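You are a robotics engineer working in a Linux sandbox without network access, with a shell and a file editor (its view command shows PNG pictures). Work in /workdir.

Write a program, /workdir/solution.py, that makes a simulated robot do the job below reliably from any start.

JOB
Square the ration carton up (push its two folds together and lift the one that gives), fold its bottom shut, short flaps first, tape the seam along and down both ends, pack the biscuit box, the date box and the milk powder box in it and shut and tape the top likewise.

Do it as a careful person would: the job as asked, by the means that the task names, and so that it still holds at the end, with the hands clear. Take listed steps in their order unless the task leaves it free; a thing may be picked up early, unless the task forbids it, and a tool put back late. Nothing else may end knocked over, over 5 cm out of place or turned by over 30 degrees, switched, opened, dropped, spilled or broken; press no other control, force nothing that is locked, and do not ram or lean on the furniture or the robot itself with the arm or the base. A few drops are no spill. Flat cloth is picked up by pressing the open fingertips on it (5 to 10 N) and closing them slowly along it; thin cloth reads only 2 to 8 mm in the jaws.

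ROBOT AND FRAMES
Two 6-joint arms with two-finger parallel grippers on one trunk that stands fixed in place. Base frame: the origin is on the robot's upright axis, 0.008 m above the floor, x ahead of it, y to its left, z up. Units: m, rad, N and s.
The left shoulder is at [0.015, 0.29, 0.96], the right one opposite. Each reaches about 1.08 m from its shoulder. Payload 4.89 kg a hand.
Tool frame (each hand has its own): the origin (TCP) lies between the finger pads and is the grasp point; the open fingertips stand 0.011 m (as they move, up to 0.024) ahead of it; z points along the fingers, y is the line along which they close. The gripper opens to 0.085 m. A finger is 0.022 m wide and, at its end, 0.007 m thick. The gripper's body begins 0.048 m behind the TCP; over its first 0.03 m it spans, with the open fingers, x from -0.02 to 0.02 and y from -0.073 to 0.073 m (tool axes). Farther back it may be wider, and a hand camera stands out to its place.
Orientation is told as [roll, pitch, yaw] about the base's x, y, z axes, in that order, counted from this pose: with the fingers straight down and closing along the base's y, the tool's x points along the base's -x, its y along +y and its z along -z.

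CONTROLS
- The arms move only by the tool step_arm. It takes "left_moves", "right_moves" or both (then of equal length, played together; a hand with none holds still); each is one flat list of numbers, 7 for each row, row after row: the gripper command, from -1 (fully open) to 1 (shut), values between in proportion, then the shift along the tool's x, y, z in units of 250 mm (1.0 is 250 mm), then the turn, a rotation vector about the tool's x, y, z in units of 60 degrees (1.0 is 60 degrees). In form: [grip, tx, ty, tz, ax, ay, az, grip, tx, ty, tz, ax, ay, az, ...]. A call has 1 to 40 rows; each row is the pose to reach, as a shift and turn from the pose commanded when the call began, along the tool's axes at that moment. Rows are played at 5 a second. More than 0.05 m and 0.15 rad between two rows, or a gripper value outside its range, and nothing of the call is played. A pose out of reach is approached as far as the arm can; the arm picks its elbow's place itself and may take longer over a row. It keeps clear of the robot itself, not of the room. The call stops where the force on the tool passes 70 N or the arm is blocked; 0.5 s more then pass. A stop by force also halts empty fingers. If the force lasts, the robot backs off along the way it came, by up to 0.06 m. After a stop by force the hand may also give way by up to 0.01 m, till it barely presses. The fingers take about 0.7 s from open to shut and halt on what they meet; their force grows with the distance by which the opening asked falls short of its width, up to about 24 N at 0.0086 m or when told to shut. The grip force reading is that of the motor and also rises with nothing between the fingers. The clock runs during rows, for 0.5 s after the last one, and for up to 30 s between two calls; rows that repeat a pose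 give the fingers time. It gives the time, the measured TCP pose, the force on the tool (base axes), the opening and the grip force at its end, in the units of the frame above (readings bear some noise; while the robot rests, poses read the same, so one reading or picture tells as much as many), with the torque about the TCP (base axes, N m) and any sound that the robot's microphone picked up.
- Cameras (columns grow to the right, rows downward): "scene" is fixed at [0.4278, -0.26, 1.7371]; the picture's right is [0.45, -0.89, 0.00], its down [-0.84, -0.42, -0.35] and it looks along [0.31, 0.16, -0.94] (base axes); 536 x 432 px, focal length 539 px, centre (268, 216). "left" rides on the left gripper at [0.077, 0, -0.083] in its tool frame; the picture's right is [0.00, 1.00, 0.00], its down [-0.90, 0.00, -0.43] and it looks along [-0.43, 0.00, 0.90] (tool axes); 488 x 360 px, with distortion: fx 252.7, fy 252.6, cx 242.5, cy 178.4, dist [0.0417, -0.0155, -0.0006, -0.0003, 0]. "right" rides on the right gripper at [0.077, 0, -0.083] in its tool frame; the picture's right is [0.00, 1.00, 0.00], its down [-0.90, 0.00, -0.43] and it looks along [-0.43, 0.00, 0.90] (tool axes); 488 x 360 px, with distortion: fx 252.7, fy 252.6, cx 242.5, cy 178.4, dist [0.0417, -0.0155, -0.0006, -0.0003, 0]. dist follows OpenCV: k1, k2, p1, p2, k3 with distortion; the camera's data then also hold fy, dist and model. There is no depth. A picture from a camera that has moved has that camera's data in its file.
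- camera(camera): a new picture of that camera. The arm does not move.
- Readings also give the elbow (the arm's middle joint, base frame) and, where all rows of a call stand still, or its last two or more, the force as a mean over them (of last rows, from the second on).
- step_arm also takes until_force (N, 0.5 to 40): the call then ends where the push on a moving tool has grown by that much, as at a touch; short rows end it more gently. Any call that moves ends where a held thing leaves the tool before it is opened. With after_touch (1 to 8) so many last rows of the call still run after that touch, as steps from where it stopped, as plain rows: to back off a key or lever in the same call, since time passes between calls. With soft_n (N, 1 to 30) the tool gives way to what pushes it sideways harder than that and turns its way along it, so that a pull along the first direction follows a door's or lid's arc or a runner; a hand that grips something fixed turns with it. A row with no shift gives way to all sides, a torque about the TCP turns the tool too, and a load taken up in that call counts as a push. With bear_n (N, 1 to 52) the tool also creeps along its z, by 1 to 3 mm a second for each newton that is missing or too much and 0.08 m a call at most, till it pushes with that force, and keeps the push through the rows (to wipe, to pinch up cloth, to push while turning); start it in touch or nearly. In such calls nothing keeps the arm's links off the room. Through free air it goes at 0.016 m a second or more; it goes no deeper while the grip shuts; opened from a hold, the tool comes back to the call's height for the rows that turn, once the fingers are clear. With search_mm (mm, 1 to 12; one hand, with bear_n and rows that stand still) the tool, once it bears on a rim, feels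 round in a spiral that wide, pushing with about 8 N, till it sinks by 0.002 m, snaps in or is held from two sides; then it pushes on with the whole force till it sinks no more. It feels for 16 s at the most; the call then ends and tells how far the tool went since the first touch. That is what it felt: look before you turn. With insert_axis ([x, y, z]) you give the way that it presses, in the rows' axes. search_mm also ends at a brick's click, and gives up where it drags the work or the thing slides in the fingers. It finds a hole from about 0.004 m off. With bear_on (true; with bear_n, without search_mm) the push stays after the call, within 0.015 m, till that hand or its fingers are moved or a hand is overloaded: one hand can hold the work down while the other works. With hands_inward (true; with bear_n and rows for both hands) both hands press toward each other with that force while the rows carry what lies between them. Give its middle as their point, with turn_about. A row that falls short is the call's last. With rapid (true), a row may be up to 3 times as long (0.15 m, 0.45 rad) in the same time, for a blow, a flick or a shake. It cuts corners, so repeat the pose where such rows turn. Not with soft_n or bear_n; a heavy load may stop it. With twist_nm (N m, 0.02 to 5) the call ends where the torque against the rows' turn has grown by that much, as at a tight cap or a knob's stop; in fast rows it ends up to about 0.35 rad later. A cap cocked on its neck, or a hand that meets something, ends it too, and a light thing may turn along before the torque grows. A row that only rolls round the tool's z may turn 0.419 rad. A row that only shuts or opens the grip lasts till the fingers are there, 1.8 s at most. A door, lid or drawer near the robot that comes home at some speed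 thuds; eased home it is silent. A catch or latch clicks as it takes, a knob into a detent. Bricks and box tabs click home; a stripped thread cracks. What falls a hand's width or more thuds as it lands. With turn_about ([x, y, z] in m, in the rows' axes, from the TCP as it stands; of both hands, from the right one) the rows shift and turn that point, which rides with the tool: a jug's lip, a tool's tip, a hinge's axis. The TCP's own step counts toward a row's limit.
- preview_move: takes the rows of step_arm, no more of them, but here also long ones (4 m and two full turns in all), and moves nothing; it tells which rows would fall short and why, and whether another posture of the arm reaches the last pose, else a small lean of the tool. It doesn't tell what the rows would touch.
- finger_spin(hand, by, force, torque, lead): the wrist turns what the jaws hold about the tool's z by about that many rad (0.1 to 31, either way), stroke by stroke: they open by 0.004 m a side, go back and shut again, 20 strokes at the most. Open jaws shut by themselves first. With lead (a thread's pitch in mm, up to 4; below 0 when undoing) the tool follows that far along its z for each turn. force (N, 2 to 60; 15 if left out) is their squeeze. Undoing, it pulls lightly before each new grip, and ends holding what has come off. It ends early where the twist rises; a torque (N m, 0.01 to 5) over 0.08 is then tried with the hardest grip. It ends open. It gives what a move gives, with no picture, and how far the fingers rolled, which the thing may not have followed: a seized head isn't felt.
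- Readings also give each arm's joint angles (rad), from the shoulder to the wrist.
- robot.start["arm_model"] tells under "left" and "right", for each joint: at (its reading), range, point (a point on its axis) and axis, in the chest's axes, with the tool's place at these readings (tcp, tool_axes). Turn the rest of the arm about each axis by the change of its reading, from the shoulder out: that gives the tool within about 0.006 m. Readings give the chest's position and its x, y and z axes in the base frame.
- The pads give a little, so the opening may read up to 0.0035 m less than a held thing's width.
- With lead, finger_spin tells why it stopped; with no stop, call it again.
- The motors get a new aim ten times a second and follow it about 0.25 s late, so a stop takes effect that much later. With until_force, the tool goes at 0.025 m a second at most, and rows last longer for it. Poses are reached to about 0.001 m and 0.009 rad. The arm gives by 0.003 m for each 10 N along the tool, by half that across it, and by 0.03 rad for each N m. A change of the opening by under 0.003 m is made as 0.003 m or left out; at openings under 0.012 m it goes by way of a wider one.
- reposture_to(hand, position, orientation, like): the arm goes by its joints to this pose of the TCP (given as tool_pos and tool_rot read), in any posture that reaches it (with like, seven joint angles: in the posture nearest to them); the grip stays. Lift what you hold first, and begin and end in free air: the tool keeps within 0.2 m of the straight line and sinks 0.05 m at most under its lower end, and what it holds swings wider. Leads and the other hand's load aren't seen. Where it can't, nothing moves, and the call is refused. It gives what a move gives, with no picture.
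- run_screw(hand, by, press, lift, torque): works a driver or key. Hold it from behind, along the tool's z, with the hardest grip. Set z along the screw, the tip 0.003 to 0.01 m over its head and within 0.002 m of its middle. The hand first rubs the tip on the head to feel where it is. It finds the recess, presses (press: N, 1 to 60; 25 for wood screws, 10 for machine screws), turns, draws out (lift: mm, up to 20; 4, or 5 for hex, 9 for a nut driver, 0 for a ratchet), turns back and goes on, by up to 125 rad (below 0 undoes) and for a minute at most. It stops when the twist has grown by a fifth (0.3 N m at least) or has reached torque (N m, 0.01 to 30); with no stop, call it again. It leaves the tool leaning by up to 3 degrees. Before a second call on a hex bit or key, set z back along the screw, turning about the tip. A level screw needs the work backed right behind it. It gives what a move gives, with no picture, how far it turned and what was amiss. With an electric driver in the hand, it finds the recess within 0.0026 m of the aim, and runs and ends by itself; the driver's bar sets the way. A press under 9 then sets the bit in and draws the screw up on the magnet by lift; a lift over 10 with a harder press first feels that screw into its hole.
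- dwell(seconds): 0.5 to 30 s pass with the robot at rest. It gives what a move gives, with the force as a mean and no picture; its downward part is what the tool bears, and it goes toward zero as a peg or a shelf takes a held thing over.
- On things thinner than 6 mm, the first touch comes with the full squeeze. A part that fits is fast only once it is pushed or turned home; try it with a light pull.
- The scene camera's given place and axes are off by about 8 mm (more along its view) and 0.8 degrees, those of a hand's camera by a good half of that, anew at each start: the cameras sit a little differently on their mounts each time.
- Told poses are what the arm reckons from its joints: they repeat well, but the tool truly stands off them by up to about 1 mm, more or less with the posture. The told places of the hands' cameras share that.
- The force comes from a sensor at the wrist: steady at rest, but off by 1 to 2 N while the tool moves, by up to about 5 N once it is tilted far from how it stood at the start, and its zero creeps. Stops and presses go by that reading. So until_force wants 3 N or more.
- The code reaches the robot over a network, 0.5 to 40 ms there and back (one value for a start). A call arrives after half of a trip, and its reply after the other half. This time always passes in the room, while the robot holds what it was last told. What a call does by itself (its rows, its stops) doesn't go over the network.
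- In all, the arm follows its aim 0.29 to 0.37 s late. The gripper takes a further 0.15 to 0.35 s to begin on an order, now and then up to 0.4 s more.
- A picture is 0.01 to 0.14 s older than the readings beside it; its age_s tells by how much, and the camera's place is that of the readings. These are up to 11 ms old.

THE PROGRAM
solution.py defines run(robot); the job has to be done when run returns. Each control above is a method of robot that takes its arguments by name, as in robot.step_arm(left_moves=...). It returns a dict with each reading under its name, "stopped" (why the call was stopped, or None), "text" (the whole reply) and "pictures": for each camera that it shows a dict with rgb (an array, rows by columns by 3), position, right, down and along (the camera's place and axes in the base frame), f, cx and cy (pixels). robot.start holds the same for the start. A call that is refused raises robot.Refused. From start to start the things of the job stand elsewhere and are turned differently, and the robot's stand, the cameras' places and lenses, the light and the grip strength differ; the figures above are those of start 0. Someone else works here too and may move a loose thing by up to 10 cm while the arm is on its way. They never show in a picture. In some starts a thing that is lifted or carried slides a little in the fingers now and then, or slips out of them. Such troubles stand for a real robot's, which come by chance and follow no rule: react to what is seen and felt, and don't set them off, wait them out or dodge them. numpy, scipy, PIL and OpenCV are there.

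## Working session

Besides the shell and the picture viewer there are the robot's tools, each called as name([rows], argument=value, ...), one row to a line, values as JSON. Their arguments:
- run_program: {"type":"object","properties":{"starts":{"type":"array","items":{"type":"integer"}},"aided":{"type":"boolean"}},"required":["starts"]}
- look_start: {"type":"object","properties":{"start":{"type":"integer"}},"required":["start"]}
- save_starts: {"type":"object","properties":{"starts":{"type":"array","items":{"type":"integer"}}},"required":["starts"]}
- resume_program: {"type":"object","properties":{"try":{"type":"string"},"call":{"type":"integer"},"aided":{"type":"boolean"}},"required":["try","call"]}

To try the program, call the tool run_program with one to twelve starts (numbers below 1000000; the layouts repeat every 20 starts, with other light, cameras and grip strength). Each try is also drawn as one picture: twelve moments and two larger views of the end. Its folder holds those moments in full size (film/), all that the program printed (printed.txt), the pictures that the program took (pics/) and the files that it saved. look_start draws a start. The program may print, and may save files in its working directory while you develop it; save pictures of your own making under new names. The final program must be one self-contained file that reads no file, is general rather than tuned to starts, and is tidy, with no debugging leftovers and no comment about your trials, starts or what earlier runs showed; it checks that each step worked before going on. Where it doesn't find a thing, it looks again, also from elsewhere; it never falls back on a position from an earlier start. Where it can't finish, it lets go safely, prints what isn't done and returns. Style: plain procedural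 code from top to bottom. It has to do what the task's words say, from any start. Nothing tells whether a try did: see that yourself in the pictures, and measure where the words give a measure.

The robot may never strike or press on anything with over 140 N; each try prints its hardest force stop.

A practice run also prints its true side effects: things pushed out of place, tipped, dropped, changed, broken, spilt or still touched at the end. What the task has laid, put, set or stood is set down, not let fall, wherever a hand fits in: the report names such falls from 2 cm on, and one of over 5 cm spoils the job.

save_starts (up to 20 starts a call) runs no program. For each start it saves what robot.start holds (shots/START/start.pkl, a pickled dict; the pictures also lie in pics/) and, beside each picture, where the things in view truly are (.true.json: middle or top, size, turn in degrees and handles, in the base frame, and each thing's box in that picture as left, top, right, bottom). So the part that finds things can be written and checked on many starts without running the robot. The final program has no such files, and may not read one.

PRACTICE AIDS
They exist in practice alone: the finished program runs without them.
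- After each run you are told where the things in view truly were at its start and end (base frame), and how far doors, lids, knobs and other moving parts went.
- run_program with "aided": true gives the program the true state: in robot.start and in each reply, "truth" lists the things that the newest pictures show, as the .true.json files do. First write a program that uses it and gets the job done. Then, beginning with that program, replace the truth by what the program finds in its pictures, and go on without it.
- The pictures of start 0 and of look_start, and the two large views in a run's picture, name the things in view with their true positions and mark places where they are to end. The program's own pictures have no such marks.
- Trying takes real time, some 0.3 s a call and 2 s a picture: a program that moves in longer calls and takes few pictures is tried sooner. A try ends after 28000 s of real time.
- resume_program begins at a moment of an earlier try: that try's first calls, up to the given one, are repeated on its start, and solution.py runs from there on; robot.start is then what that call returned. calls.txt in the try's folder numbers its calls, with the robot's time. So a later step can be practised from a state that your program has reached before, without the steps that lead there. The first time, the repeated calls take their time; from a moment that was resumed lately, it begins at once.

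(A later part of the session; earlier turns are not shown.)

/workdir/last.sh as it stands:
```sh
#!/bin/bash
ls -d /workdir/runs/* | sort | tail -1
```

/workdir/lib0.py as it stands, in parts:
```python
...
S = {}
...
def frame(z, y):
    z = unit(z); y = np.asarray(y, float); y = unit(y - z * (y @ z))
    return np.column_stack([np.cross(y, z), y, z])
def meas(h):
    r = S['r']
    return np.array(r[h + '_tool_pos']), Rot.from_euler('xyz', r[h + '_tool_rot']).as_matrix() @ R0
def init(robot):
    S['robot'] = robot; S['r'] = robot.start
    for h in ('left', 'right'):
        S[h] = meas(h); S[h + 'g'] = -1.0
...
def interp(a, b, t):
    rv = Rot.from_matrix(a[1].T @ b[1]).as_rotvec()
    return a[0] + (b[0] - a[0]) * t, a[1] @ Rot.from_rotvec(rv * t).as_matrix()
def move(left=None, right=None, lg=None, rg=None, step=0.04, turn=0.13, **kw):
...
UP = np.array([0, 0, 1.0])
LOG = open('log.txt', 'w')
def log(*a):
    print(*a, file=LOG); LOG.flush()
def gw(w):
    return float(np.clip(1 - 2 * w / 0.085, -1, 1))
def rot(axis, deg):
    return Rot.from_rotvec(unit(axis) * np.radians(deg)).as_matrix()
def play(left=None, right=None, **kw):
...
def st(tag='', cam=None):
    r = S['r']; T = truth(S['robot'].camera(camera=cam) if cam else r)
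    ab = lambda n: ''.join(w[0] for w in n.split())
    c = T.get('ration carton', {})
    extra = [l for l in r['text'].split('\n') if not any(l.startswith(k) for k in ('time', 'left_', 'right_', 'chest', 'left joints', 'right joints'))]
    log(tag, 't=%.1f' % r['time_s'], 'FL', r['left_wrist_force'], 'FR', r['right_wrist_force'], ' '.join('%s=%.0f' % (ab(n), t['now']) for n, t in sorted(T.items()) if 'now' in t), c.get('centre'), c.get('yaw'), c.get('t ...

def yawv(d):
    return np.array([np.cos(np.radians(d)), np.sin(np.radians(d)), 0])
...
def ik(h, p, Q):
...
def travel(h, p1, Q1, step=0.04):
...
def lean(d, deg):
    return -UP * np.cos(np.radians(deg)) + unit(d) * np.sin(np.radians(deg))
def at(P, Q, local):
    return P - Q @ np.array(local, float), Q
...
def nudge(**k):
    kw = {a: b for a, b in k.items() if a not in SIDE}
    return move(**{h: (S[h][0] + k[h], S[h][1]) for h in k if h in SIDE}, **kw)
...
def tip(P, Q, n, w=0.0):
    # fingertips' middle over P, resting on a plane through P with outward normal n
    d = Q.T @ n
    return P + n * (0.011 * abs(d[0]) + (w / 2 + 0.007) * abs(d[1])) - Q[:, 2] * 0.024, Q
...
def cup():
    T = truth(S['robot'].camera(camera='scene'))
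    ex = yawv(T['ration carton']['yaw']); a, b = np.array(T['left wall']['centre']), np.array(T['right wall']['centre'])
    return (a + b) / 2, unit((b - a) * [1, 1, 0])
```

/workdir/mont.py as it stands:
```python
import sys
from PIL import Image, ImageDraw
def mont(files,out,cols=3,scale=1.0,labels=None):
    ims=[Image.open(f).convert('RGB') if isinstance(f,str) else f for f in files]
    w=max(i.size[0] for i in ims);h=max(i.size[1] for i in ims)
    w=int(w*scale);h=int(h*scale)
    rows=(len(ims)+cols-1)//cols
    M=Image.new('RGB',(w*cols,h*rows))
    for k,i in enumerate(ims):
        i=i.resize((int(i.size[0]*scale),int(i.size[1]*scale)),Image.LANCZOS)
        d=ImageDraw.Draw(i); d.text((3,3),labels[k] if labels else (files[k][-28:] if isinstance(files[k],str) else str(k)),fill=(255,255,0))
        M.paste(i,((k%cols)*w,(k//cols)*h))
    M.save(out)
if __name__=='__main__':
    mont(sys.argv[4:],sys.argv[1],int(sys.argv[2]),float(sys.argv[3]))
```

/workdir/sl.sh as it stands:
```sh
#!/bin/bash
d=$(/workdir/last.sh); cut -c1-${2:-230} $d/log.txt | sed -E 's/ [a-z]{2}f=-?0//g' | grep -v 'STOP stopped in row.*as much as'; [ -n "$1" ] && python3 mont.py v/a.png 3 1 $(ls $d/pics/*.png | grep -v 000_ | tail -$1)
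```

```bash
cd /workdir && ./sl.sh 2
```

```text
[ 0.529 -0.078  0.877] [-0.0246 -0.9997  0.    ]
pre t=222.2 FL [-0.7, 1.5, 2.3] FR [0.5, -0.3, 0.4] bw=89 lw=91 rbf=-1 rw=91 [0.442, -0.078, 0.877] -92.0 90 
125 t=228.7 FL [-1.8, 1.9, 4.6] FR [0.1, 0.8, 4.8] bw=90 lbf=123 lw=90 rbf=123 rw=90 [0.443, -0.075, 0.877] -92.0 90 
60 t=261.9 FL [-0.9, 1.3, 1.5] FR [0.3, -0.1, 0.1] bw=90 lbf=75 lw=90 rbf=74 rw=90 [0.442, -0.075, 0.877] -92.0 90 
60 t=297.7 FL [-0.8, 1.0, 1.3] FR [0.2, -0.1, 0.1] bw=90 lbf=75 lw=90 rbf=75 rw=90 [0.443, -0.075, 0.877] -92.0 90 
60 t=333.5 FL [-0.7, 1.4, 0.9] FR [0.1, -0.3, 0.1] bw=90 lbf=75 lw=90 rbf=75 rw=90 [0.443, -0.075, 0.877] -92.0 90 
60 t=369.3 FL [-0.9, 1.6, 1.5] FR [0.2, 0.1, 0.0] btf=1 bw=91 lbf=75 lw=89 rbf=75 rw=89 [0.443, -0.075, 0.877] -92.0 90 
60 t=405.1 FL [-0.9, 1.5, 1.3] FR [0.5, 0.2, 0.2] btf=1 bw=91 lbf=75 lw=89 rbf=75 rw=89 [0.443, -0.075, 0.877] -92.0 90 
60 t=440.9 FL [-0.6, 1.5, 1.3] FR [0.8, -0.4, -0.3] btf=1 bw=91 lbf=75 lw=89 rbf=75 rw=89 [0.443, -0.075, 0.877] -92.0 90 
150 t=445.4 FL [-1.0, -0.4, 3.6] FR [0.9, 2.0, 2.5] btf=1 bw=91 lbf=150 lw=89 rbf=149 rw=89 [0.443, -0.074, 0.877] -92.0 90 
60 t=448.9 FL [-0.5, 1.3, 1.1] FR [0.4, -0.8, -0.1] btf=1 bw=91 lbf=82 lw=89 rbf=82 rw=89 [0.443, -0.075, 0.877] -91.0 90 
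up t=450.3 FL [-0.5, 1.8, 1.4] FR [0.5, 0.0, 0.2] btf=1 bw=91 lbf=82 lw=89 rbf=82 rw=89 [0.443, -0.075, 0.877] -91.0 90 
[ 0.5295 -0.078   0.877 ] [-0.0205 -0.9998  0.    ]
pre t=454.1 FL [-0.5, 1.2, 2.0] FR [0.6, 0.9, 0.1] btf=1 bw=91 lbf=82 lw=89 rbf=82 rw=89 [0.443, -0.075, 0.877] -91.0 90 
45 t=456.4 FL [-6.1, 2.2, 1.3] FR [6.0, -0.8, -0.4] bbf=19 btf=1 bw=90 fbf=19 lbf=83 lw=90 rbf=83 rw=90 [0.445, -0.073, 0.878] -94.0 90 
```

```bash
cd /workdir && cat >> lib0.py <<'EOF'
def flap(hinge, out, a, r, gap=0.0):
    t = np.radians(a); n = out * np.cos(t) + UP * np.sin(t)
    return hinge + r * (UP * np.cos(t) - out * np.sin(t)) + (0.002 + gap) * n, n
def shut(C, ex):
    ey = np.cross(UP, ex)
    def RS(a, gap=0.0):
        P, n = flap(C + 0.047 * UP + 0.122 * ex + 0.015 * ey, ex, a, np.interp(a, [0, 90], [0.06, 0.04]), gap)
        return tip(P, frame(lean(-ex, 45), -ey), n)
    QS = frame(lean(-ey, 12), -ex)
    def LS(a, gap=0.0):
        P, n = flap(C + 0.047 * UP - 0.122 * ex + 0.015 * ey, -ex, a, np.interp(a, [40, 90], [0.068, 0.0795]), gap)
        return at(P + 0.002 * UP, QS, [0, 0.0425, 0.011])
    def RL(a, gap=0.0, r=0.065):
        P, n = flap(C + 0.051 * UP - 0.087 * ey + 0.04 * ex, -ey, a, r, gap)
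        return tip(P, rot(ex, np.interp(a, [0, 90], [20, 5])) @ frame(lean(-ex, 40), -ey), n)
    QL = frame(lean(ex, 30), ey)
    def LL(a, gap=0.0):
        P, n = flap(C + 0.051 * UP + 0.087 * ey - 0.02 * ex, ey, a, np.interp(a, [40, 90], [0.068, 0.0445]), gap)
        return at(P, QL, [0.011, 0.0425, 0.011])
    def over(P, z): return P[0] + z * UP, P[1]
    move(left=over(LS(0, 0.015), 0.06), right=over(RS(0, 0.02), 0.06), lg=-1, rg=1)
    move(left=LS(0, 0.015), right=RS(0, 0.015)); move(left=LS(0), right=RS(0)); st('pre')
    A = np.linspace(0, 94, 30)
    play(left=[LS(a) for a in A], right=[RS(np.interp(a, [0, 30, 65], [0, 35, 95])) for a in A]); st('shorts', 'scene')
    nudge(right=0.12 * UP + 0.05 * ex); st('handed')
    move(right=over(RL(0, 0.015), 0.06)); move(right=RL(0, 0.015)); move(right=RL(0)); st('pre')
    if play(right=[RL(a) for a in np.linspace(0, 30, 8)], until_force=15)['stopped']: return
    st('30'); play(right=[RL(a) for a in np.linspace(30, 65, 8)]); st('65', 'scene')
    nudge(left=0.02 * UP, step=0.005); nudge(left=0.11 * UP); st('left out')
    play(right=[RL(a) for a in np.linspace(65, 90, 8)]); st('90'); move(right=RL(90, -0.003)); st('press')
    move(left=over(LL(0, 0.015), 0.06)); move(left=LL(0, 0.015)); move(left=LL(0)); st('pre')
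    play(left=[LL(a) for a in np.linspace(0, 45, 12)]); st('45')
    play(left=[LL(a) for a in np.linspace(45, 90, 12)]); st('90', 'scene'); move(left=LL(90, -0.004)); st('press')
    nudge(right=0.1 * UP + 0.05 * ex); st('right out', 'scene')
EOF
cat > e8.py <<'EOF'
def run(robot):
    init(robot)
    C, ex = cup(); log(C, ex)
    shut(C, ex)
EOF
cat lib0.py e8.py > solution.py
```

```text
(no output)
```

resume_program(try="019_start16", call=89, aided=true)

```text
start 16: the program ran to its end; ended at 262 s after 26 calls; force stops 0; side effects: ration carton back bottom is still touched; ration carton front bottom is still touched; picture: runs/022_start16/film.png
truly, at the start (base frame, m): ration carton middle [0.419, -0.167, 0.742], turned -85.0 degrees; biscuit box middle [0.298, 0.154, 0.758], turned -78.0 degrees; ration carton inside top [0.375, -0.171, 0.829], turned -85.0 degrees; date box middle [0.413, 0.021, 0.756], turned 152.0 degrees; milk powder box middle [0.532, 0.141, 0.76], turned -12.0 degrees; ration carton back top flap middle [0.529, -0.327, 0.752], turned to 0.0 degrees (shut 90.0, open 0.0); ration carton back wall middle [0.435, -0.336, 0.752], turned to 178.0 degrees (shut 90.0, open 0.0); red tape gun middle [0.49, -0.603, 0.769], turned 15.0 degrees; ration carton back bottom flap middle [0.342, -0.345, 0.752], turned to 0.0 degrees (shut 90.0, open 0.0); ration carton front top flap middle [0.512, -0.158, 0.742], turned to 0.0 degrees (shut 90.0, open 0.0); leaflet middle [0.819, -0.214, 0.873], turned -85.0 degrees; ration carton left top flap middle [0.505, -0.124, 0.749], turned to 0.0 degrees (shut 90.0, open 0.0); ration carton left wall middle [0.416, -0.132, 0.749], turned to 2.0 degrees (shut 90.0,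 open 0.0); ration carton front bottom flap middle [0.326, -0.176, 0.742], turned to 0.0 degrees (shut 90.0, open 0.0); ration carton left bottom flap middle [0.326, -0.141, 0.749], turned to 0.0 degrees (shut 90.0, open 0.0)
truly, at the end (base frame, m): ration carton middle [0.445, -0.078, 0.877], turned -90.0 degrees; biscuit box middle [0.65, 0.35, 0.758], turned 0.0 degrees; ration carton inside top [0.531, -0.078, 0.922], turned -90.0 degrees; date box middle [0.8, 0.2, 0.756], turned 180.0 degrees; milk powder box middle [0.799, 0.33, 0.76], turned 0.0 degrees; ration carton front bottom flap middle [0.488, -0.078, 0.928], turned to 89.0 degrees (shut 90.0, open 0.0); ration carton back bottom flap middle [0.575, -0.084, 0.932], turned to 84.4 degrees (shut 90.0, open 0.0); ration carton left bottom flap middle [0.53, -0.003, 0.924], turned to 89.7 degrees (shut 90.0, open 0.0); ration carton right bottom flap middle [0.533, -0.16, 0.924], turned to 89.6 degrees (shut 90.0, open 0.0); ration carton back wall middle [0.618, -0.084, 0.877], turned to 92.3 degrees (shut 90.0, open 0.0); ration carton left wall middle [0.531, 0.041, 0.877], turned to 87.7 degrees (shut 90.0, open 0.0); ration carton right wall middle [0.532, -0.203, 0.877], turned to 87.7 degrees (shut 90.0, open 0.0); ration carton front top flap middle [0.447, -0.078, 0.783], turned to 2.7 degrees (shut 90.0, open 0.0); ration carton back top flap middle [0.616, -0.084, 0.783], turned to 2.6 degrees (shut 90.0, open 0.0); ration carton left top flap middle [0.531, 0.04, 0.787], turned to 0.2 degrees (shut 90.0, open 0.0); leaflet middle [0.819, -0.214, 0.873], turned -85.0 degrees
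truly, parts that move: ration carton back top flap turns from 90 (shut) to 0 (open) degrees: 0 at the start, -1.2 to 7.2 on the way, 2.6 at the end; ration carton back wall turns from 90 (shut) to 0 (open) degrees: 178 at the start, 88.8 to 178 on the way, 92.3 at the end; ration carton back bottom flap turns from 90 (shut) to 0 (open) degrees: 0 at the start, 0 to 84.4 on the way, 84.4 at the end; ration carton front top flap turns from 90 (shut) to 0 (open) degrees: 0 at the start, 0 to 6.5 on the way, 2.7 at the end; ration carton left top flap turns from 90 (shut) to 0 (open) degrees: 0 at the start, 0 to 0.2 on the way, 0.2 at the end; ration carton left wall turns from 90 (shut) to 0 (open) degrees: 2 at the start, 2 to 91.2 on the way, 87.7 at the end; ration carton front bottom flap turns from 90 (shut) to 0 (open) degrees: 0 at the start, 0 to 90 on the way, 89 at the end; ration carton left bottom flap turns from 90 (shut) to 0 (open) degrees: 0 at the start, 0 to 89.7 on the way, 89.7 at the end
```

```bash
cd /workdir && ./sl.sh 4
```

```text
[ 0.529 -0.078  0.877] [-0.0246 -0.9997  0.    ]
pre t=225.7 FL [-0.3, 0.9, -0.9] FR [0.2, -0.7, -0.1] bw=89 lw=91 rbf=-1 rw=91 [0.442, -0.078, 0.877] -92.0 90 
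shorts t=232.3 FL [-1.0, 3.5, 15.4] FR [2.1, -0.7, 4.9] bw=91 ftf=1 lbf=89 lw=89 rbf=90 rw=89 [0.442, -0.077, 0.877] -92.0 90 
handed t=233.9 FL [0.1, 3.9, 14.7] FR [0.2, -0.4, -0.3] bw=91 ftf=1 lbf=88 lw=89 rbf=88 rw=89 [0.443, -0.077, 0.877] -92.0 90 
pre t=237.5 FL [-0.2, 3.8, 14.7] FR [-0.1, -0.9, -0.3] bw=91 ftf=1 lbf=89 lw=89 rbf=88 rw=89 [0.443, -0.077, 0.877] -92.0 90 
30 t=239.7 FL [3.7, 2.2, 13.1] FR [-5.1, -0.1, 3.5] bbf=7 btf=7 bw=91 fbf=18 lbf=89 lw=89 rbf=89 rw=89 [0.453, -0.077, 0.877] -92.0 90 
65 t=242.0 FL [1.2, 2.7, 13.3] FR [-2.5, -0.4, 5.8] bbf=7 btf=7 bw=91 fbf=56 lbf=89 lw=89 rbf=89 rw=89 [0.453, -0.077, 0.877] -92.0 90 
left out t=244.9 FL [-0.1, 0.6, 0.3] FR [-1.3, -0.1, 4.9] btf=7 bw=91 fbf=57 lbf=88 lw=89 rbf=87 rw=89 [0.453, -0.077, 0.877] -92.0 90 
90 t=247.1 FL [0.1, 0.6, 0.8] FR [-2.0, 0.5, 5.9] btf=7 bw=91 fbf=86 lbf=90 lw=89 rbf=89 rw=89 [0.453, -0.077, 0.877] -92.0 90 
press t=248.0 FL [0.0, 0.6, 0.5] FR [-0.4, 0.6, 5.7] btf=7 bw=91 fbf=89 lbf=90 lw=89 rbf=90 rw=89 [0.453, -0.077, 0.877] -92.0 90 
pre t=253.3 FL [2.2, 1.9, 2.7] FR [-2.1, -0.2, 5.5] bbf=7 btf=1 bw=91 fbf=90 lbf=90 lw=89 rbf=90 rw=89 [0.453, -0.077, 0.877] -92.0 90 
45 t=256.4 FL [1.6, 1.4, 8.6] FR [-0.9, -0.6, 4.2] bbf=36 btf=-1 bw=92 fbf=90 ftf=6 lbf=90 lw=88 rbf=90 rw=88 [0.439, -0.078, 0.877] -90.0 90 
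90 t=259.4 FL [-3.8, 0.5, 7.5] FR [2.4, -0.9, 4.1] bbf=81 btf=1 bw=92 fbf=90 ftf=4 lbf=90 lw=88 rbf=90 rw=88 [0.442, -0.078, 0.877] -90.0 90 
press t=260.3 FL [-3.5, -0.4, 12.0] FR [2.6, -0.6, 3.8] bbf=84 btf=1 bw=92 fbf=90 ftf=4 lbf=90 lw=88 rbf=90 rw=88 [0.443, -0.078, 0.877] -90.0 90 
right out t=261.6 FL [-1.8, -0.2, 11.3] FR [0.7, 0.0, -0.5] bbf=84 btf=3 bw=92 fbf=89 ftf=3 lbf=90 lw=88 rbf=90 rw=88 [0.445, -0.078, 0.877] -90.0 90 
```

```bash
cd /workdir && python3 - <<'EOF'
import glob,cv2,numpy as np
f=sorted(glob.glob('runs/022*/pics/*scene.png'))[-4:]
cv2.imwrite('v/a.png',np.hstack([cv2.resize(cv2.convertScaleAbs(cv2.imread(x)[20:300,100:380],alpha=1.6),None,fx=1.5,fy=1.5,interpolation=cv2.INTER_CUBIC) for x in f]))
EOF
```

```text
(no output)
```

View /workdir/v/a.png

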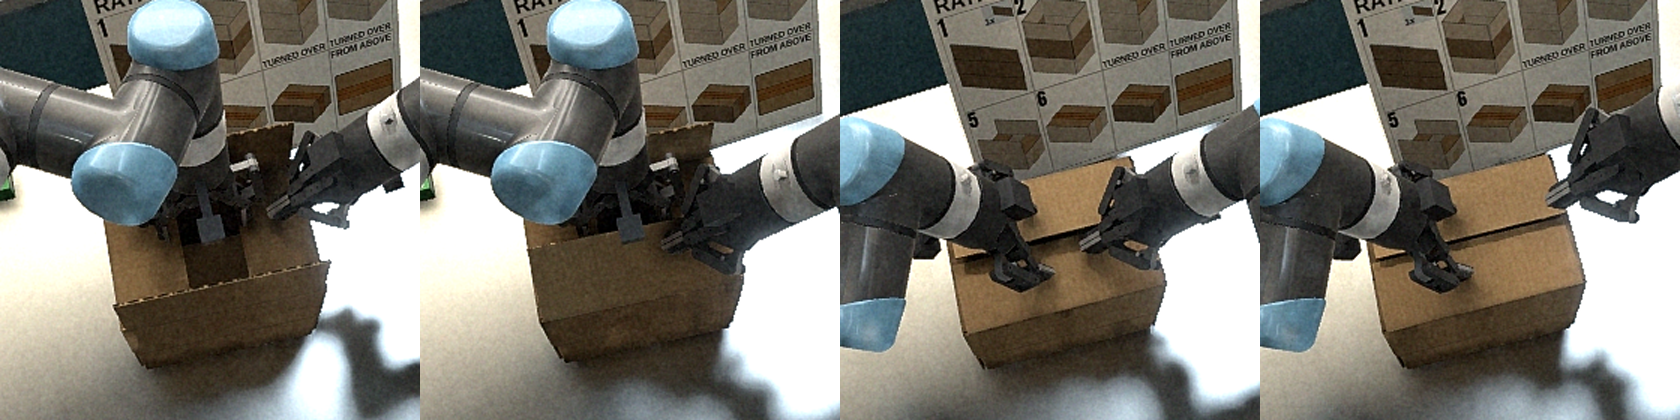

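View /workdir/runs/022_start16/film.png

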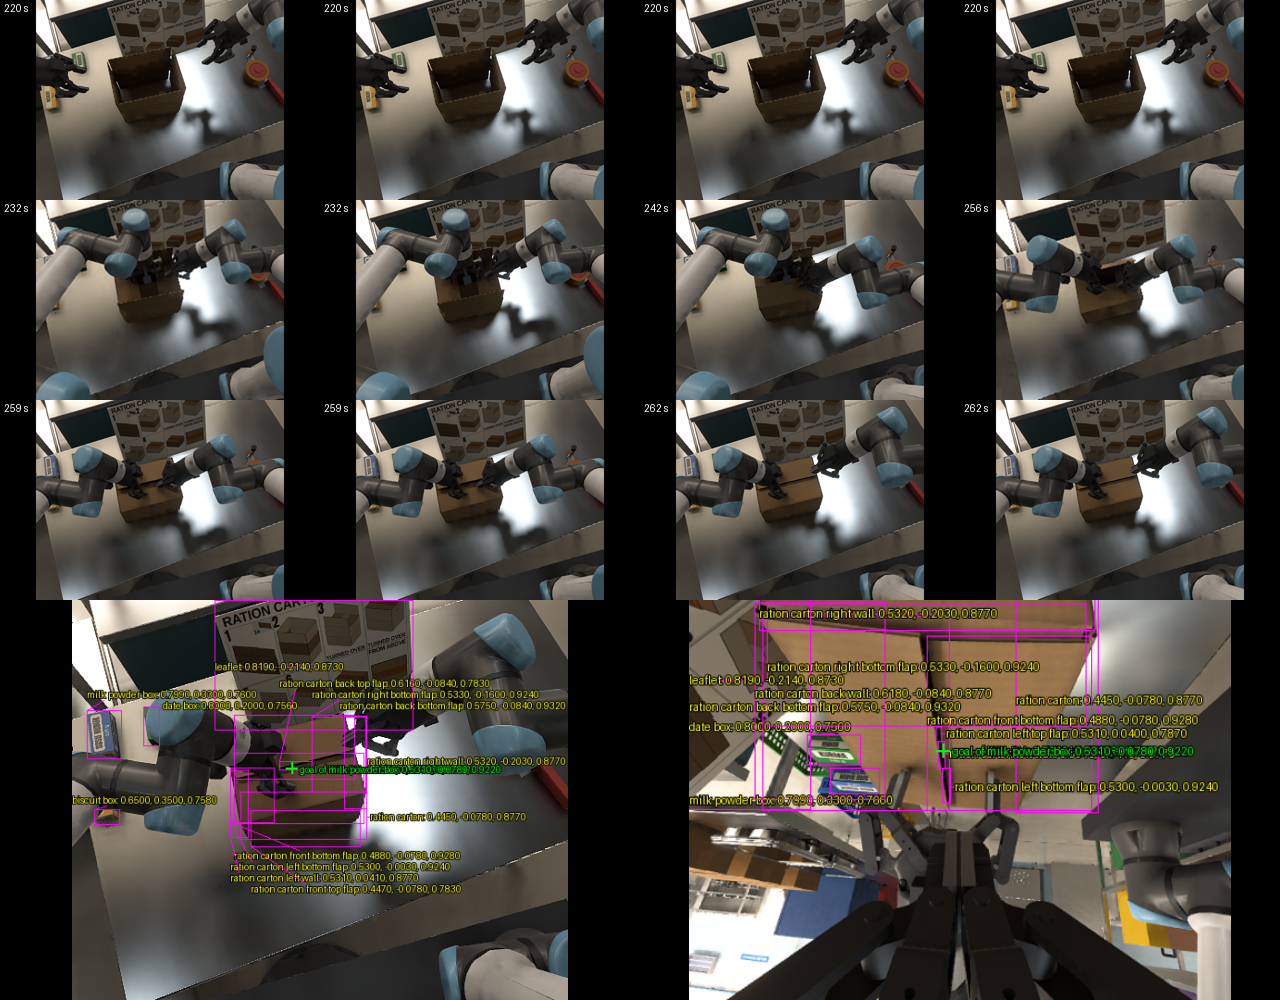

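```bash
cd /workdir && tail -1 runs/022_start16/calls.txt && cat >> lib0.py <<'EOF'
TG = np.radians(48); QG = frame([np.sin(TG), 0, -np.cos(TG)], [0, -1, 0]); PG = np.array([-0.192, 0.033, 0.003])
def hand(p, G): return p + G @ PG, G @ QG
def gun(s, phi):
    f = np.radians(phi); u = -np.sin(f) * s - np.cos(f) * UP; v = -np.cos(f) * s + np.sin(f) * UP
    return np.column_stack([u, v, np.cross(u, v)])
def get_gun(centre, yaw):
    u = yawv(yaw); G = np.column_stack([u, np.cross(UP, u), UP])
    p, Q = hand(np.array(centre) + G @ [0.1415, -0.0505, 0], G)
    move(rg=gw(0.05)); travel('right', p + 0.3 * UP, Q)
    move(right=(p + 0.08 * UP, Q)); move(right=(p, Q), step=0.01)
    r = move(rg=1); log(r['right_grip_width'], r['right_gripper_force'])
    r = move(right=(p + 0.3 * UP, Q), step=0.02); st('lifted', 'right')
EOF
cat > t1.py <<'EOF'
exec(open('lib0.py').read().replace("open('log.txt', 'w')","open('/dev/null','w')"))
C=np.array([0.531,-0.08,0.74])
for H in (0.19,0.105):
 for name,s in [('left',yawv(90)),('right',yawv(-90)),('near',yawv(180)),('far',yawv(0)),('nearleft',yawv(135)),('farleft',yawv(45))]:
  print(H,name)
  for x,z,phi in [(-0.136,-0.05,-40),(-0.12,0.012,0),(0.12,0.012,0),(0.136,-0.05,60)]:
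    p,Q=hand(C+x*s+(H+z)*UP,gun(s,phi)); q=ik('right',p,Q)
    print('   ',x,phi,None if q is None else np.round(q,2), np.round(p-0.242*Q[:,2],2))
EOF
python3 t1.py
```

```text
115 261.6 s camera
0.19 left
    -0.136 -40 [-0.64 -0.22  2.56  2.75  0.67 -0.16] [ 0.37 -0.48  1.14]
    -0.12 0 [ 0.17 -0.27  2.16  2.61  1.68  0.12] [ 0.37 -0.23  1.31]
    0.12 0 [0.69 0.13 1.77 2.5  2.01 0.55] [0.37 0.01 1.31]
    0.136 60 [1.04 0.98 0.72 1.18 2.7  0.94] [0.37 0.36 1.09]
0.19 right
    -0.136 -40 None [0.7  0.32 1.14]
    -0.12 0 None [0.7  0.07 1.31]
    0.12 0 [ 0.18  0.51  0.94  0.72  1.45 -3.01] [ 0.7  -0.17  1.31]
    0.136 60 [-0.37  0.55  1.37  0.76  1.2   2.09] [ 0.7  -0.52  1.09]
0.19 near
    -0.136 -40 None [ 0.93 -0.24  1.14]
    -0.12 0 [ 0.07  0.35  1.35  1.76  0.84 -1.48] [ 0.68 -0.24  1.31]
    0.12 0 [ 0.1  -0.2   1.96  1.85  0.84 -1.43] [ 0.44 -0.24  1.31]
    0.136 60 [ 0.55 -0.01  2.94  4.1   1.33 -1.3 ] [ 0.09 -0.24  1.09]
0.19 far
    -0.136 -40 [ 1.17  0.15  1.89  1.4   2.35 -3.  ] [0.13 0.08 1.14]
    -0.12 0 [0.78 0.25 1.33 1.02 2.07 2.5 ] [0.38 0.08 1.31]
    0.12 0 [0.56 0.67 0.74 0.96 2.18 2.27] [0.62 0.08 1.31]
    0.136 60 None [0.97 0.08 1.09]
0.19 nearleft
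    -0.136 -40 [-0.3   0.44  1.61  1.86  0.62 -0.91] [ 0.7  -0.48  1.14]
    -0.12 0 [-0.04 -0.    1.89  2.44  1.06 -0.68] [ 0.52 -0.3   1.31]
    0.12 0 [ 0.44 -0.14  2.05  2.62  1.34 -0.26] [ 0.35 -0.14  1.31]
    0.136 60 [ 1.24  0.49  1.98  3.17  2.63 -0.41] [0.1  0.12 1.09]
0.19 farleft
    -0.136 -40 [ 0.39 -0.59  2.84  3.14  2.02  1.23] [ 0.13 -0.25  1.14]
    -0.12 0 [ 0.64 -0.19  1.95  1.9   2.29  1.37] [ 0.31 -0.07  1.31]
    0.12 0 [0.69 0.39 1.3  1.78 2.3  1.44] [0.48 0.1  1.31]
    0.136 60 None [0.73 0.35 1.09]
0.105 left
    -0.136 -40 [-0.64  0.11  2.66  3.18  0.67 -0.16] [ 0.37 -0.48  1.06]
    -0.12 0 [ 0.17 -0.16  2.32  2.88  1.68  0.12] [ 0.37 -0.23  1.23]
    0.12 0 [0.69 0.22 1.9  2.72 2.01 0.55] [0.37 0.01 1.23]
    0.136 60 [1.04 1.04 0.83 1.35 2.7  0.94] [0.37 0.36 1.01]
0.105 right
    -0.136 -40 None [0.7  0.32 1.06]
    -0.12 0 [ 0.49  0.88  0.54  0.75  1.25 -2.76] [0.7  0.07 1.23]
    0.12 0 [ 0.18  0.51  1.16  0.94  1.45 -3.01] [ 0.7  -0.17  1.23]
    0.136 60 [-0.37  0.64  1.47  0.95  1.2   2.09] [ 0.7  -0.52  1.01]
0.105 near
    -0.136 -40 [ 0.05  1.32  0.11  0.77  0.81 -1.52] [ 0.93 -0.24  1.06]
    -0.12 0 [ 0.07  0.4   1.51  1.96  0.84 -1.48] [ 0.68 -0.24  1.23]
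    0.12 0 [ 0.1  -0.13  2.13  2.09  0.84 -1.43] [ 0.44 -0.24  1.23]
    0.136 60 [ 0.55  0.98  2.94 -1.19  1.33 -1.3 ] [ 0.09 -0.24  1.01]
0.105 far
    -0.136 -40 [ 1.17  0.26  2.    1.62  2.35 -3.  ] [0.13 0.08 1.06]
    -0.12 0 [0.78 0.27 1.52 1.23 2.07 2.5 ] [0.38 0.08 1.23]
    0.12 0 [0.56 0.66 0.98 1.19 2.18 2.27] [0.62 0.08 1.23]
    0.136 60 None [0.97 0.08 1.01]
0.105 nearleft
    -0.136 -40 [-0.3   0.55  1.7   2.05  0.62 -0.91] [ 0.7  -0.48  1.06]
    -0.12 0 [-0.04  0.09  2.03  2.67  1.06 -0.68] [ 0.52 -0.3   1.23]
    0.12 0 [ 0.44 -0.03  2.2   2.87  1.34 -0.26] [ 0.35 -0.14  1.23]
    0.136 60 [ 1.24  0.67  1.99  3.37  2.63 -0.41] [0.1  0.12 1.01]
0.105 farleft
    -0.136 -40 [0.39 0.26 2.99 4.13 2.02 1.23] [ 0.13 -0.25  1.06]
    -0.12 0 [ 0.64 -0.12  2.13  2.14  2.29  1.37] [ 0.31 -0.07  1.23]
    0.12 0 [0.69 0.44 1.46 1.98 2.3  1.44] [0.48 0.1  1.23]
    0.136 60 None [0.73 0.35 1.01]
```

```bash
cd /workdir && cat > e9.py <<'EOF'
def run(robot):
    init(robot); S['rightg'] = 1
    C, ex = cup(); log(C, ex); s = -ex
    get_gun([0.49, -0.603, 0.769], 15)
    top = C + 0.053 * UP
    def G(x, z, phi): return hand(top + x * s + z * UP, gun(s, phi))
    travel('right', *G(-0.19, 0.03, -40)); move(right=G(-0.15, -0.05, -40)); st('pre', 'right')
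    move(right=G(-0.125, -0.05, -40), step=0.002, until_force=3.5); st('touch', 'scene')
    p, Q = meas('right'); x0 = (p - gun(s, -40) @ PG - top) @ s; log('x0', x0)
    x0 += 0.0015
    move(right=G(x0, -0.05, -40)); st('press', 'right')
    for z in (-0.04, -0.03, -0.015, 0):
        move(right=G(x0, z, -40), step=0.004); st(z)
    R = 0.0105
    play(right=[G(x0 + R - R * np.cos(a), R * np.sin(a), -40) for a in np.linspace(0, np.pi / 2, 8)]); st('edge', 'scene')
    for x in (-0.11, -0.09, -0.07, -0.05):
        move(right=G(x, R, -40), step=0.004); st(x)
    st('end', 'scene'); st('end', 'right'); st('end', 'left')
EOF
cat lib0.py e9.py > solution.py
```

```text
(no output)
```

resume_program(try="022_start16", call=115, aided=true)

```text
start 16: the program ran to its end; ended at 304 s after 28 calls; force stops 0; side effects: ration carton back bottom is still touched; ration carton front bottom is still touched; ration gun is still touched; picture: runs/023_start16/film.png
truly, at the start (base frame, m): ration carton middle [0.419, -0.167, 0.742], turned -85.0 degrees; biscuit box middle [0.298, 0.154, 0.758], turned -78.0 degrees; ration carton inside top [0.375, -0.171, 0.829], turned -85.0 degrees; date box middle [0.413, 0.021, 0.756], turned 152.0 degrees; milk powder box middle [0.532, 0.141, 0.76], turned -12.0 degrees; ration carton back top flap middle [0.529, -0.327, 0.752], turned to 0.0 degrees (shut 90.0, open 0.0); ration carton back wall middle [0.435, -0.336, 0.752], turned to 178.0 degrees (shut 90.0, open 0.0); red tape gun middle [0.49, -0.603, 0.769], turned 15.0 degrees; ration carton back bottom flap middle [0.342, -0.345, 0.752], turned to 0.0 degrees (shut 90.0, open 0.0); ration carton front top flap middle [0.512, -0.158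, 0.742], turned to 0.0 degrees (shut 90.0, open 0.0); leaflet middle [0.819, -0.214, 0.873], turned -85.0 degrees; ration carton left top flap middle [0.505, -0.124, 0.749], turned to 0.0 degrees (shut 90.0, open 0.0); ration carton left wall middle [0.416, -0.132, 0.749], turned to 2.0 degrees (shut 90.0, open 0.0); ration carton front bottom flap middle [0.326, -0.176, 0.742], turned to 0.0 degrees (shut 90.0, open 0.0); ration carton left bottom flap middle [0.326, -0.141, 0.749], turned to 0.0 degrees (shut 90.0, open 0.0)
truly, at the end (base frame, m): ration carton middle [0.447, -0.014, 0.877], turned -89.0 degrees; biscuit box middle [0.65, 0.35, 0.758], turned 0.0 degrees; ration carton inside top [0.533, -0.013, 0.922], turned -89.0 degrees; date box middle [0.8, 0.2, 0.756], turned 180.0 degrees; milk powder box middle [0.799, 0.33, 0.76], turned 0.0 degrees; ration carton right bottom flap middle [0.534, -0.092, 0.924], turned to 89.1 degrees (shut 90.0, open 0.0); ration carton front bottom flap middle [0.489, -0.014, 0.936], turned to 79.1 degrees (shut 90.0, open 0.0); ration carton back bottom flap middle [0.578, -0.013, 0.935], turned to 79.5 degrees (shut 90.0, open 0.0); red tape gun middle [0.535, -0.267, 1.018], turned 91.0 degrees; ration carton right wall middle [0.535, -0.135, 0.877], turned to 89.9 degrees (shut 90.0, open 0.0); ration carton left bottom flap middle [0.533, 0.065, 0.924], turned to 89.1 degrees (shut 90.0, open 0.0); ration carton right top flap middle [0.535, -0.135, 0.787], turned to -0.0 degrees (shut 90.0, open 0.0); ration carton front top flap middle [0.447, -0.014, 0.783], turned to 0.0 degrees (shut 90.0, open 0.0); leaflet middle [0.819, -0.214, 0.873], turned -85.0 degrees
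truly, parts that move: ration carton back top flap turns from 90 (shut) to 0 (open) degrees: 0 at the start, -1.2 to 7.2 on the way, 1.1 at the end; ration carton back wall turns from 90 (shut) to 0 (open) degrees: 178 at the start, 88.8 to 178 on the way, 90.1 at the end; ration carton back bottom flap turns from 90 (shut) to 0 (open) degrees: 0 at the start, 0 to 85.6 on the way, 79.5 at the end; ration carton front top flap turns from 90 (shut) to 0 (open) degrees: 0 at the start, 0 to 6.5 on the way, 0 at the end; ration carton left top flap turns from 90 (shut) to 0 (open) degrees: 0 at the start, 0 to 0.2 on the way, 0.2 at the end; ration carton left wall turns from 90 (shut) to 0 (open) degrees: 2 at the start, 2 to 91.2 on the way, 89.9 at the end; ration carton front bottom flap turns from 90 (shut) to 0 (open) degrees: 0 at the start, 0 to 90 on the way, 79.1 at the end; ration carton left bottom flap turns from 90 (shut) to 0 (open) degrees: 0 at the start, 0 to 89.7 on the way, 89.1 at the end
```

```bash
cd /workdir && ./sl.sh 6
```

```text
[ 0.5315 -0.081   0.877 ] [ 0.0041 -1.      0.    ]
0.022 32.2
lifted t=279.8 FL [-2.1, 0.1, 10.5] FR [-0.1, -1.1, -4.0] bbf=86 btf=3 bw=92 fbf=89 ftf=2 lbf=90 lw=88 rbf=90 rw=88 [0.446, -0.078, 0.877] -90.0 90 
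pre t=285.7 FL [-2.1, 0.4, 10.7] FR [0.3, -1.5, -3.8] bbf=86 btf=4 bw=92 fbf=89 ftf=2 lbf=90 lw=88 rbf=90 rw=88 [0.446, -0.078, 0.877] -90.0 90 
touch t=288.4 FL [-1.3, 2.3, 8.5] FR [0.7, -1.7, -3.7] bbf=82 btf=3 bw=92 fbf=84 ftf=2 lbf=90 lw=88 rbf=90 rw=88 [0.446, -0.078, 0.877] -90.0 90 
x0 -0.13529473058330088
press t=289.3 FL [-1.4, 2.8, 8.5] FR [0.1, -5.4, -3.4] bbf=82 btf=3 bw=92 fbf=84 ftf=2 lbf=90 lw=88 rbf=90 rw=88 [0.446, -0.078, 0.877] -90.0 90 
-0.04 t=290.6 FL [-1.4, 3.0, 9.2] FR [-0.2, -4.8, -4.7] bbf=82 btf=4 bw=92 fbf=84 ftf=2 lbf=90 lw=88 rbf=90 rw=88 [0.446, -0.078, 0.877] -90.0 90 
-0.03 t=291.8 FL [-1.7, 2.9, 8.9] FR [-0.1, -4.7, -4.9] bbf=82 btf=4 bw=92 fbf=84 ftf=2 lbf=90 lw=88 rbf=90 rw=88 [0.446, -0.078, 0.877] -90.0 90 
-0.015 t=293.3 FL [-1.4, 2.9, 8.9] FR [-0.2, -4.6, -4.3] bbf=82 btf=4 bw=92 fbf=84 ftf=2 lbf=90 lw=88 rbf=90 rw=88 [0.446, -0.078, 0.877] -90.0 90 
0 t=294.7 FL [-1.3, 2.7, 8.5] FR [-0.1, -4.8, -3.8] bbf=82 btf=4 bw=92 fbf=84 ftf=2 lbf=90 lw=88 rbf=90 rw=88 [0.446, -0.078, 0.877] -90.0 90 
edge t=297.0 FL [-0.5, 4.1, 10.2] FR [0.2, -6.8, -4.9] bbf=81 btf=3 bw=91 fbf=83 ftf=2 lbf=90 lw=89 rbf=89 rw=89 [0.446, -0.078, 0.877] -90.0 90 
-0.11 t=298.4 FL [-0.9, 8.0, 10.5] FR [0.1, -12.7, -2.0] bbf=81 btf=2 bw=90 fbf=82 ftf=1 lbf=89 lw=90 rbf=89 rw=90 [0.447, -0.072, 0.877] -90.0 90 
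-0.09 t=300.3 FL [-1.4, 9.5, 13.2] FR [0.2, -17.4, 1.8] bbf=80 btf=2 bw=90 fbf=80 ftf=1 lbf=89 lw=90 rbf=89 rw=90 [0.447, -0.055, 0.877] -90.0 90 
-0.07 t=301.9 FL [-0.4, 9.3, 13.5] FR [0.5, -17.3, 2.9] bbf=79 btf=2 bw=90 fbf=79 lbf=89 lw=90 rbf=89 rw=90 [0.447, -0.035, 0.877] -90.0 90 
-0.05 t=303.6 FL [-1.1, 9.5, 13.5] FR [-0.3, -15.6, 0.1] bbf=80 btf=1 bw=90 fbf=79 lbf=89 lw=90 rbf=89 rw=90 [0.447, -0.014, 0.877] -89.0 90 
end t=303.6 FL [-1.1, 9.5, 13.5] FR [-0.3, -15.6, 0.1] bbf=80 btf=1 bw=90 fbf=79 lbf=89 lw=90 rbf=89 rw=90 [0.447, -0.014, 0.877] -89.0 90 
end t=303.6 FL [-1.1, 9.5, 13.5] FR [-0.3, -15.6, 0.1] bbf=80 btf=1 bw=90 fbf=79 lbf=89 lw=90 rbf=89 rw=90 [0.447, -0.014, 0.877] -89.0 90 
end t=303.6 FL [-1.1, 9.5, 13.5] FR [-0.3, -15.6, 0.1] bbf=80 fbf=79 lbf=89 rbf=89 rw=90 [0.447, -0.014, 0.877] -89.0 90 
```

View /workdir/v/a.png

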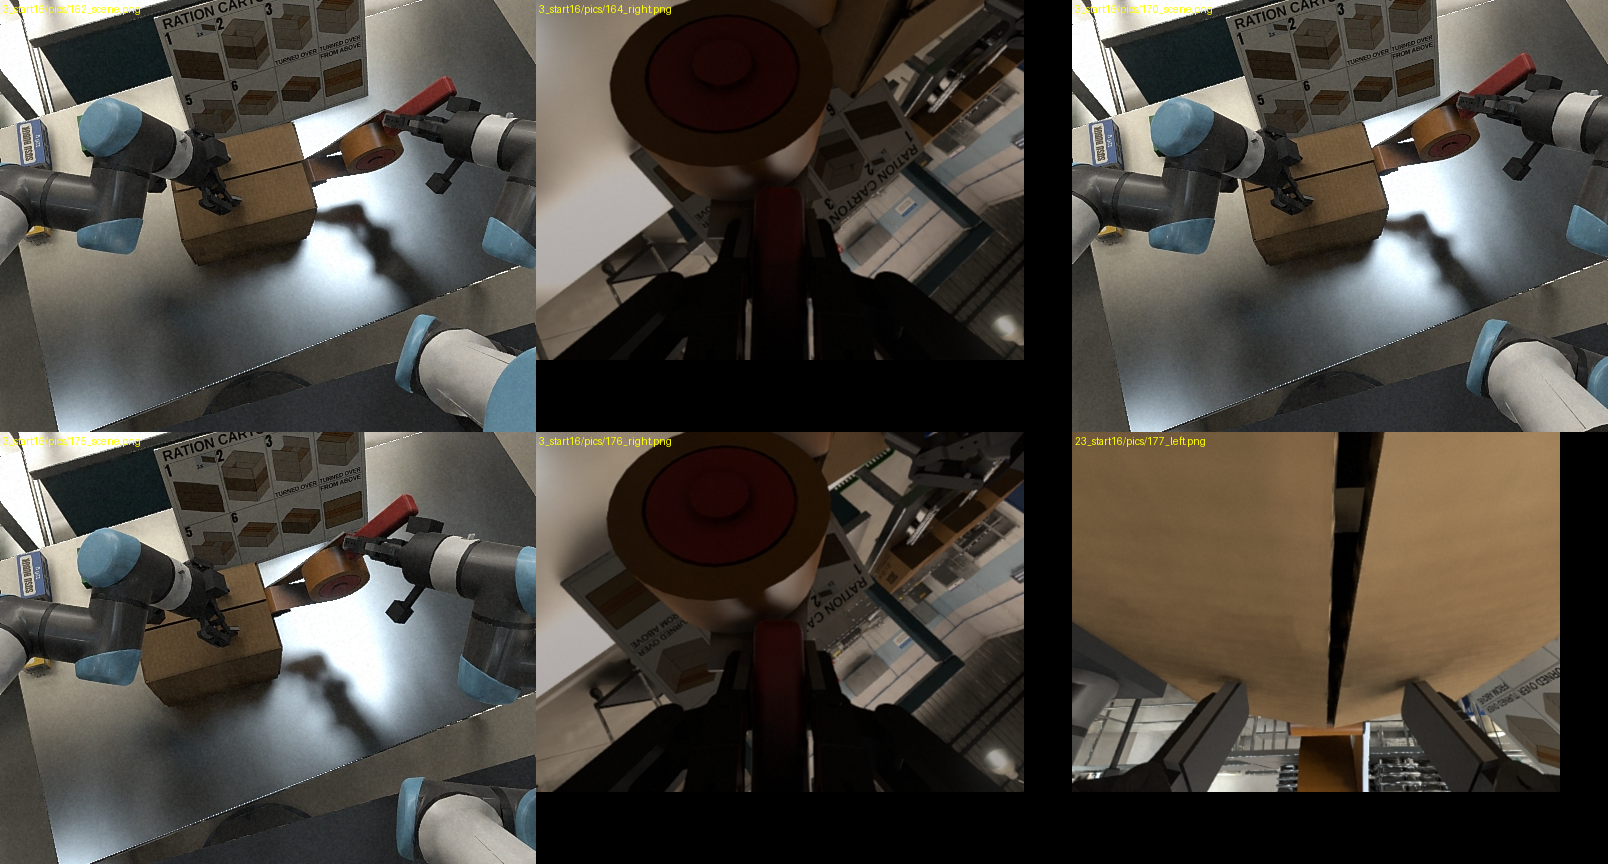

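```bash
cd /workdir && sed -n 116,130p runs/023_start16/calls.txt | tr '\n' ';' && cat > e9.py <<'EOF'
def run(robot):
    init(robot); S['rightg'] = 1
    C, ex = cup(); log(C, ex); s = -ex
    top = C + 0.053 * UP
    def G(x, z, phi): return hand(top + x * s + z * UP, gun(s, phi))
    log(S['left'][0] - top, S['r']['left_grip_width'])
    for k in range(4):
        nudge(left=-0.0025 * UP); st('lp')
    x0 = -0.133
    move(right=G(x0, -0.05, -40), step=0.002); st('press')
    for z in (-0.04, -0.02, 0):
        move(right=G(x0, z, -40), step=0.004); st(z)
    R = 0.0105
    play(right=[G(x0 + R - R * np.cos(a), (R + 0.002) * np.sin(a), -40) for a in np.linspace(0, np.pi / 2, 8)]); st('edge', 'scene')
    for x in (-0.11, -0.09, -0.07, -0.05):
        move(right=G(x, R, -40), step=0.004); st(x)
    st('end', 'scene'); st('end', 'left')
    move(right=G(x, 0.05, -40), step=0.004); st('up', 'scene'); st('end', 'left')
EOF
cat lib0.py e9.py > solution.py
```

```text
116 261.6 s camera;117 263.3 s step_arm;118 270.4 s step_arm;119 272.2 s step_arm;120 274.5 s step_arm;121 275.9 s step_arm;122 279.8 s step_arm;123 279.8 s camera;124 284.5 s step_arm;125 285.7 s step_arm;126 285.7 s camera;127 288.4 s step_arm;128 288.4 s camera;129 289.3 s step_arm;130 289.3 s camera;
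```

resume_program(try="023_start16", call=126, aided=true)

```text
start 16: the program ran to its end; ended at 308 s after 20 calls; force stops 0; side effects: ration carton back bottom is still touched; ration carton front bottom is still touched; ration gun is still touched; picture: runs/024_start16/film.png
truly, at the start (base frame, m): ration carton middle [0.419, -0.167, 0.742], turned -85.0 degrees; biscuit box middle [0.298, 0.154, 0.758], turned -78.0 degrees; ration carton inside top [0.375, -0.171, 0.829], turned -85.0 degrees; date box middle [0.413, 0.021, 0.756], turned 152.0 degrees; milk powder box middle [0.532, 0.141, 0.76], turned -12.0 degrees; ration carton back top flap middle [0.529, -0.327, 0.752], turned to 0.0 degrees (shut 90.0, open 0.0); ration carton back wall middle [0.435, -0.336, 0.752], turned to 178.0 degrees (shut 90.0, open 0.0); red tape gun middle [0.49, -0.603, 0.769], turned 15.0 degrees; ration carton back bottom flap middle [0.342, -0.345, 0.752], turned to 0.0 degrees (shut 90.0, open 0.0); ration carton front top flap middle [0.512, -0.158, 0.742], turned to 0.0 degrees (shut 90.0, open 0.0); leaflet middle [0.819, -0.214, 0.873], turned -85.0 degrees; ration carton left top flap middle [0.505, -0.124, 0.749], turned to 0.0 degrees (shut 90.0, open 0.0); ration carton left wall middle [0.416, -0.132, 0.749], turned to 2.0 degrees (shut 90.0, open 0.0); ration carton front bottom flap middle [0.326, -0.176, 0.742], turned to 0.0 degrees (shut 90.0, open 0.0); ration carton left bottom flap middle [0.326, -0.141, 0.749], turned to 0.0 degrees (shut 90.0, open 0.0)
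truly, at the end (base frame, m): ration carton middle [0.449, -0.025, 0.877], turned -90.0 degrees; biscuit box middle [0.65, 0.35, 0.758], turned 0.0 degrees; ration carton inside top [0.536, -0.025, 0.922], turned -90.0 degrees; date box middle [0.8, 0.2, 0.756], turned 180.0 degrees; milk powder box middle [0.799, 0.33, 0.76], turned 0.0 degrees; ration carton right bottom flap middle [0.536, -0.104, 0.924], turned to 90.0 degrees (shut 90.0, open 0.0); ration carton front bottom flap middle [0.492, -0.025, 0.927], turned to 90.3 degrees (shut 90.0, open 0.0); ration carton back bottom flap middle [0.579, -0.025, 0.927], turned to 90.3 degrees (shut 90.0, open 0.0); red tape gun middle [0.536, -0.261, 1.056], turned 91.0 degrees; ration carton right wall middle [0.536, -0.147, 0.877], turned to 89.9 degrees (shut 90.0, open 0.0); ration carton left bottom flap middle [0.536, 0.053, 0.924], turned to 90.0 degrees (shut 90.0, open 0.0); ration carton right top flap middle [0.536, -0.147, 0.787], turned to -0.0 degrees (shut 90.0, open 0.0); ration carton front top flap middle [0.449, -0.025, 0.783], turned to -0.0 degrees (shut 90.0, open 0.0); leaflet middle [0.819, -0.214, 0.873], turned -85.0 degrees
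truly, parts that move: ration carton back top flap turns from 90 (shut) to 0 (open) degrees: 0 at the start, 0 to 5.4 on the way, 5.3 at the end; ration carton back wall turns from 90 (shut) to 0 (open) degrees: 178 at the start, 90.1 to 178 on the way, 90.1 at the end; ration carton back bottom flap turns from 90 (shut) to 0 (open) degrees: 0 at the start, 0 to 90.3 on the way, 90.3 at the end; ration carton front top flap turns from 90 (shut) to 0 (open) degrees: 0 at the start, -0.7 to 2.7 on the way, -0 at the end; ration carton left top flap turns from 90 (shut) to 0 (open) degrees: 0 at the start, 0 to 0.2 on the way, 0.2 at the end; ration carton left wall turns from 90 (shut) to 0 (open) degrees: 2 at the start, 2 to 87.7 on the way, 87.7 at the end; ration carton front bottom flap turns from 90 (shut) to 0 (open) degrees: 0 at the start, 0 to 90.3 on the way, 90.3 at the end; ration carton left bottom flap turns from 90 (shut) to 0 (open) degrees: 0 at the start, 0 to 90 on the way, 90 at the end
```

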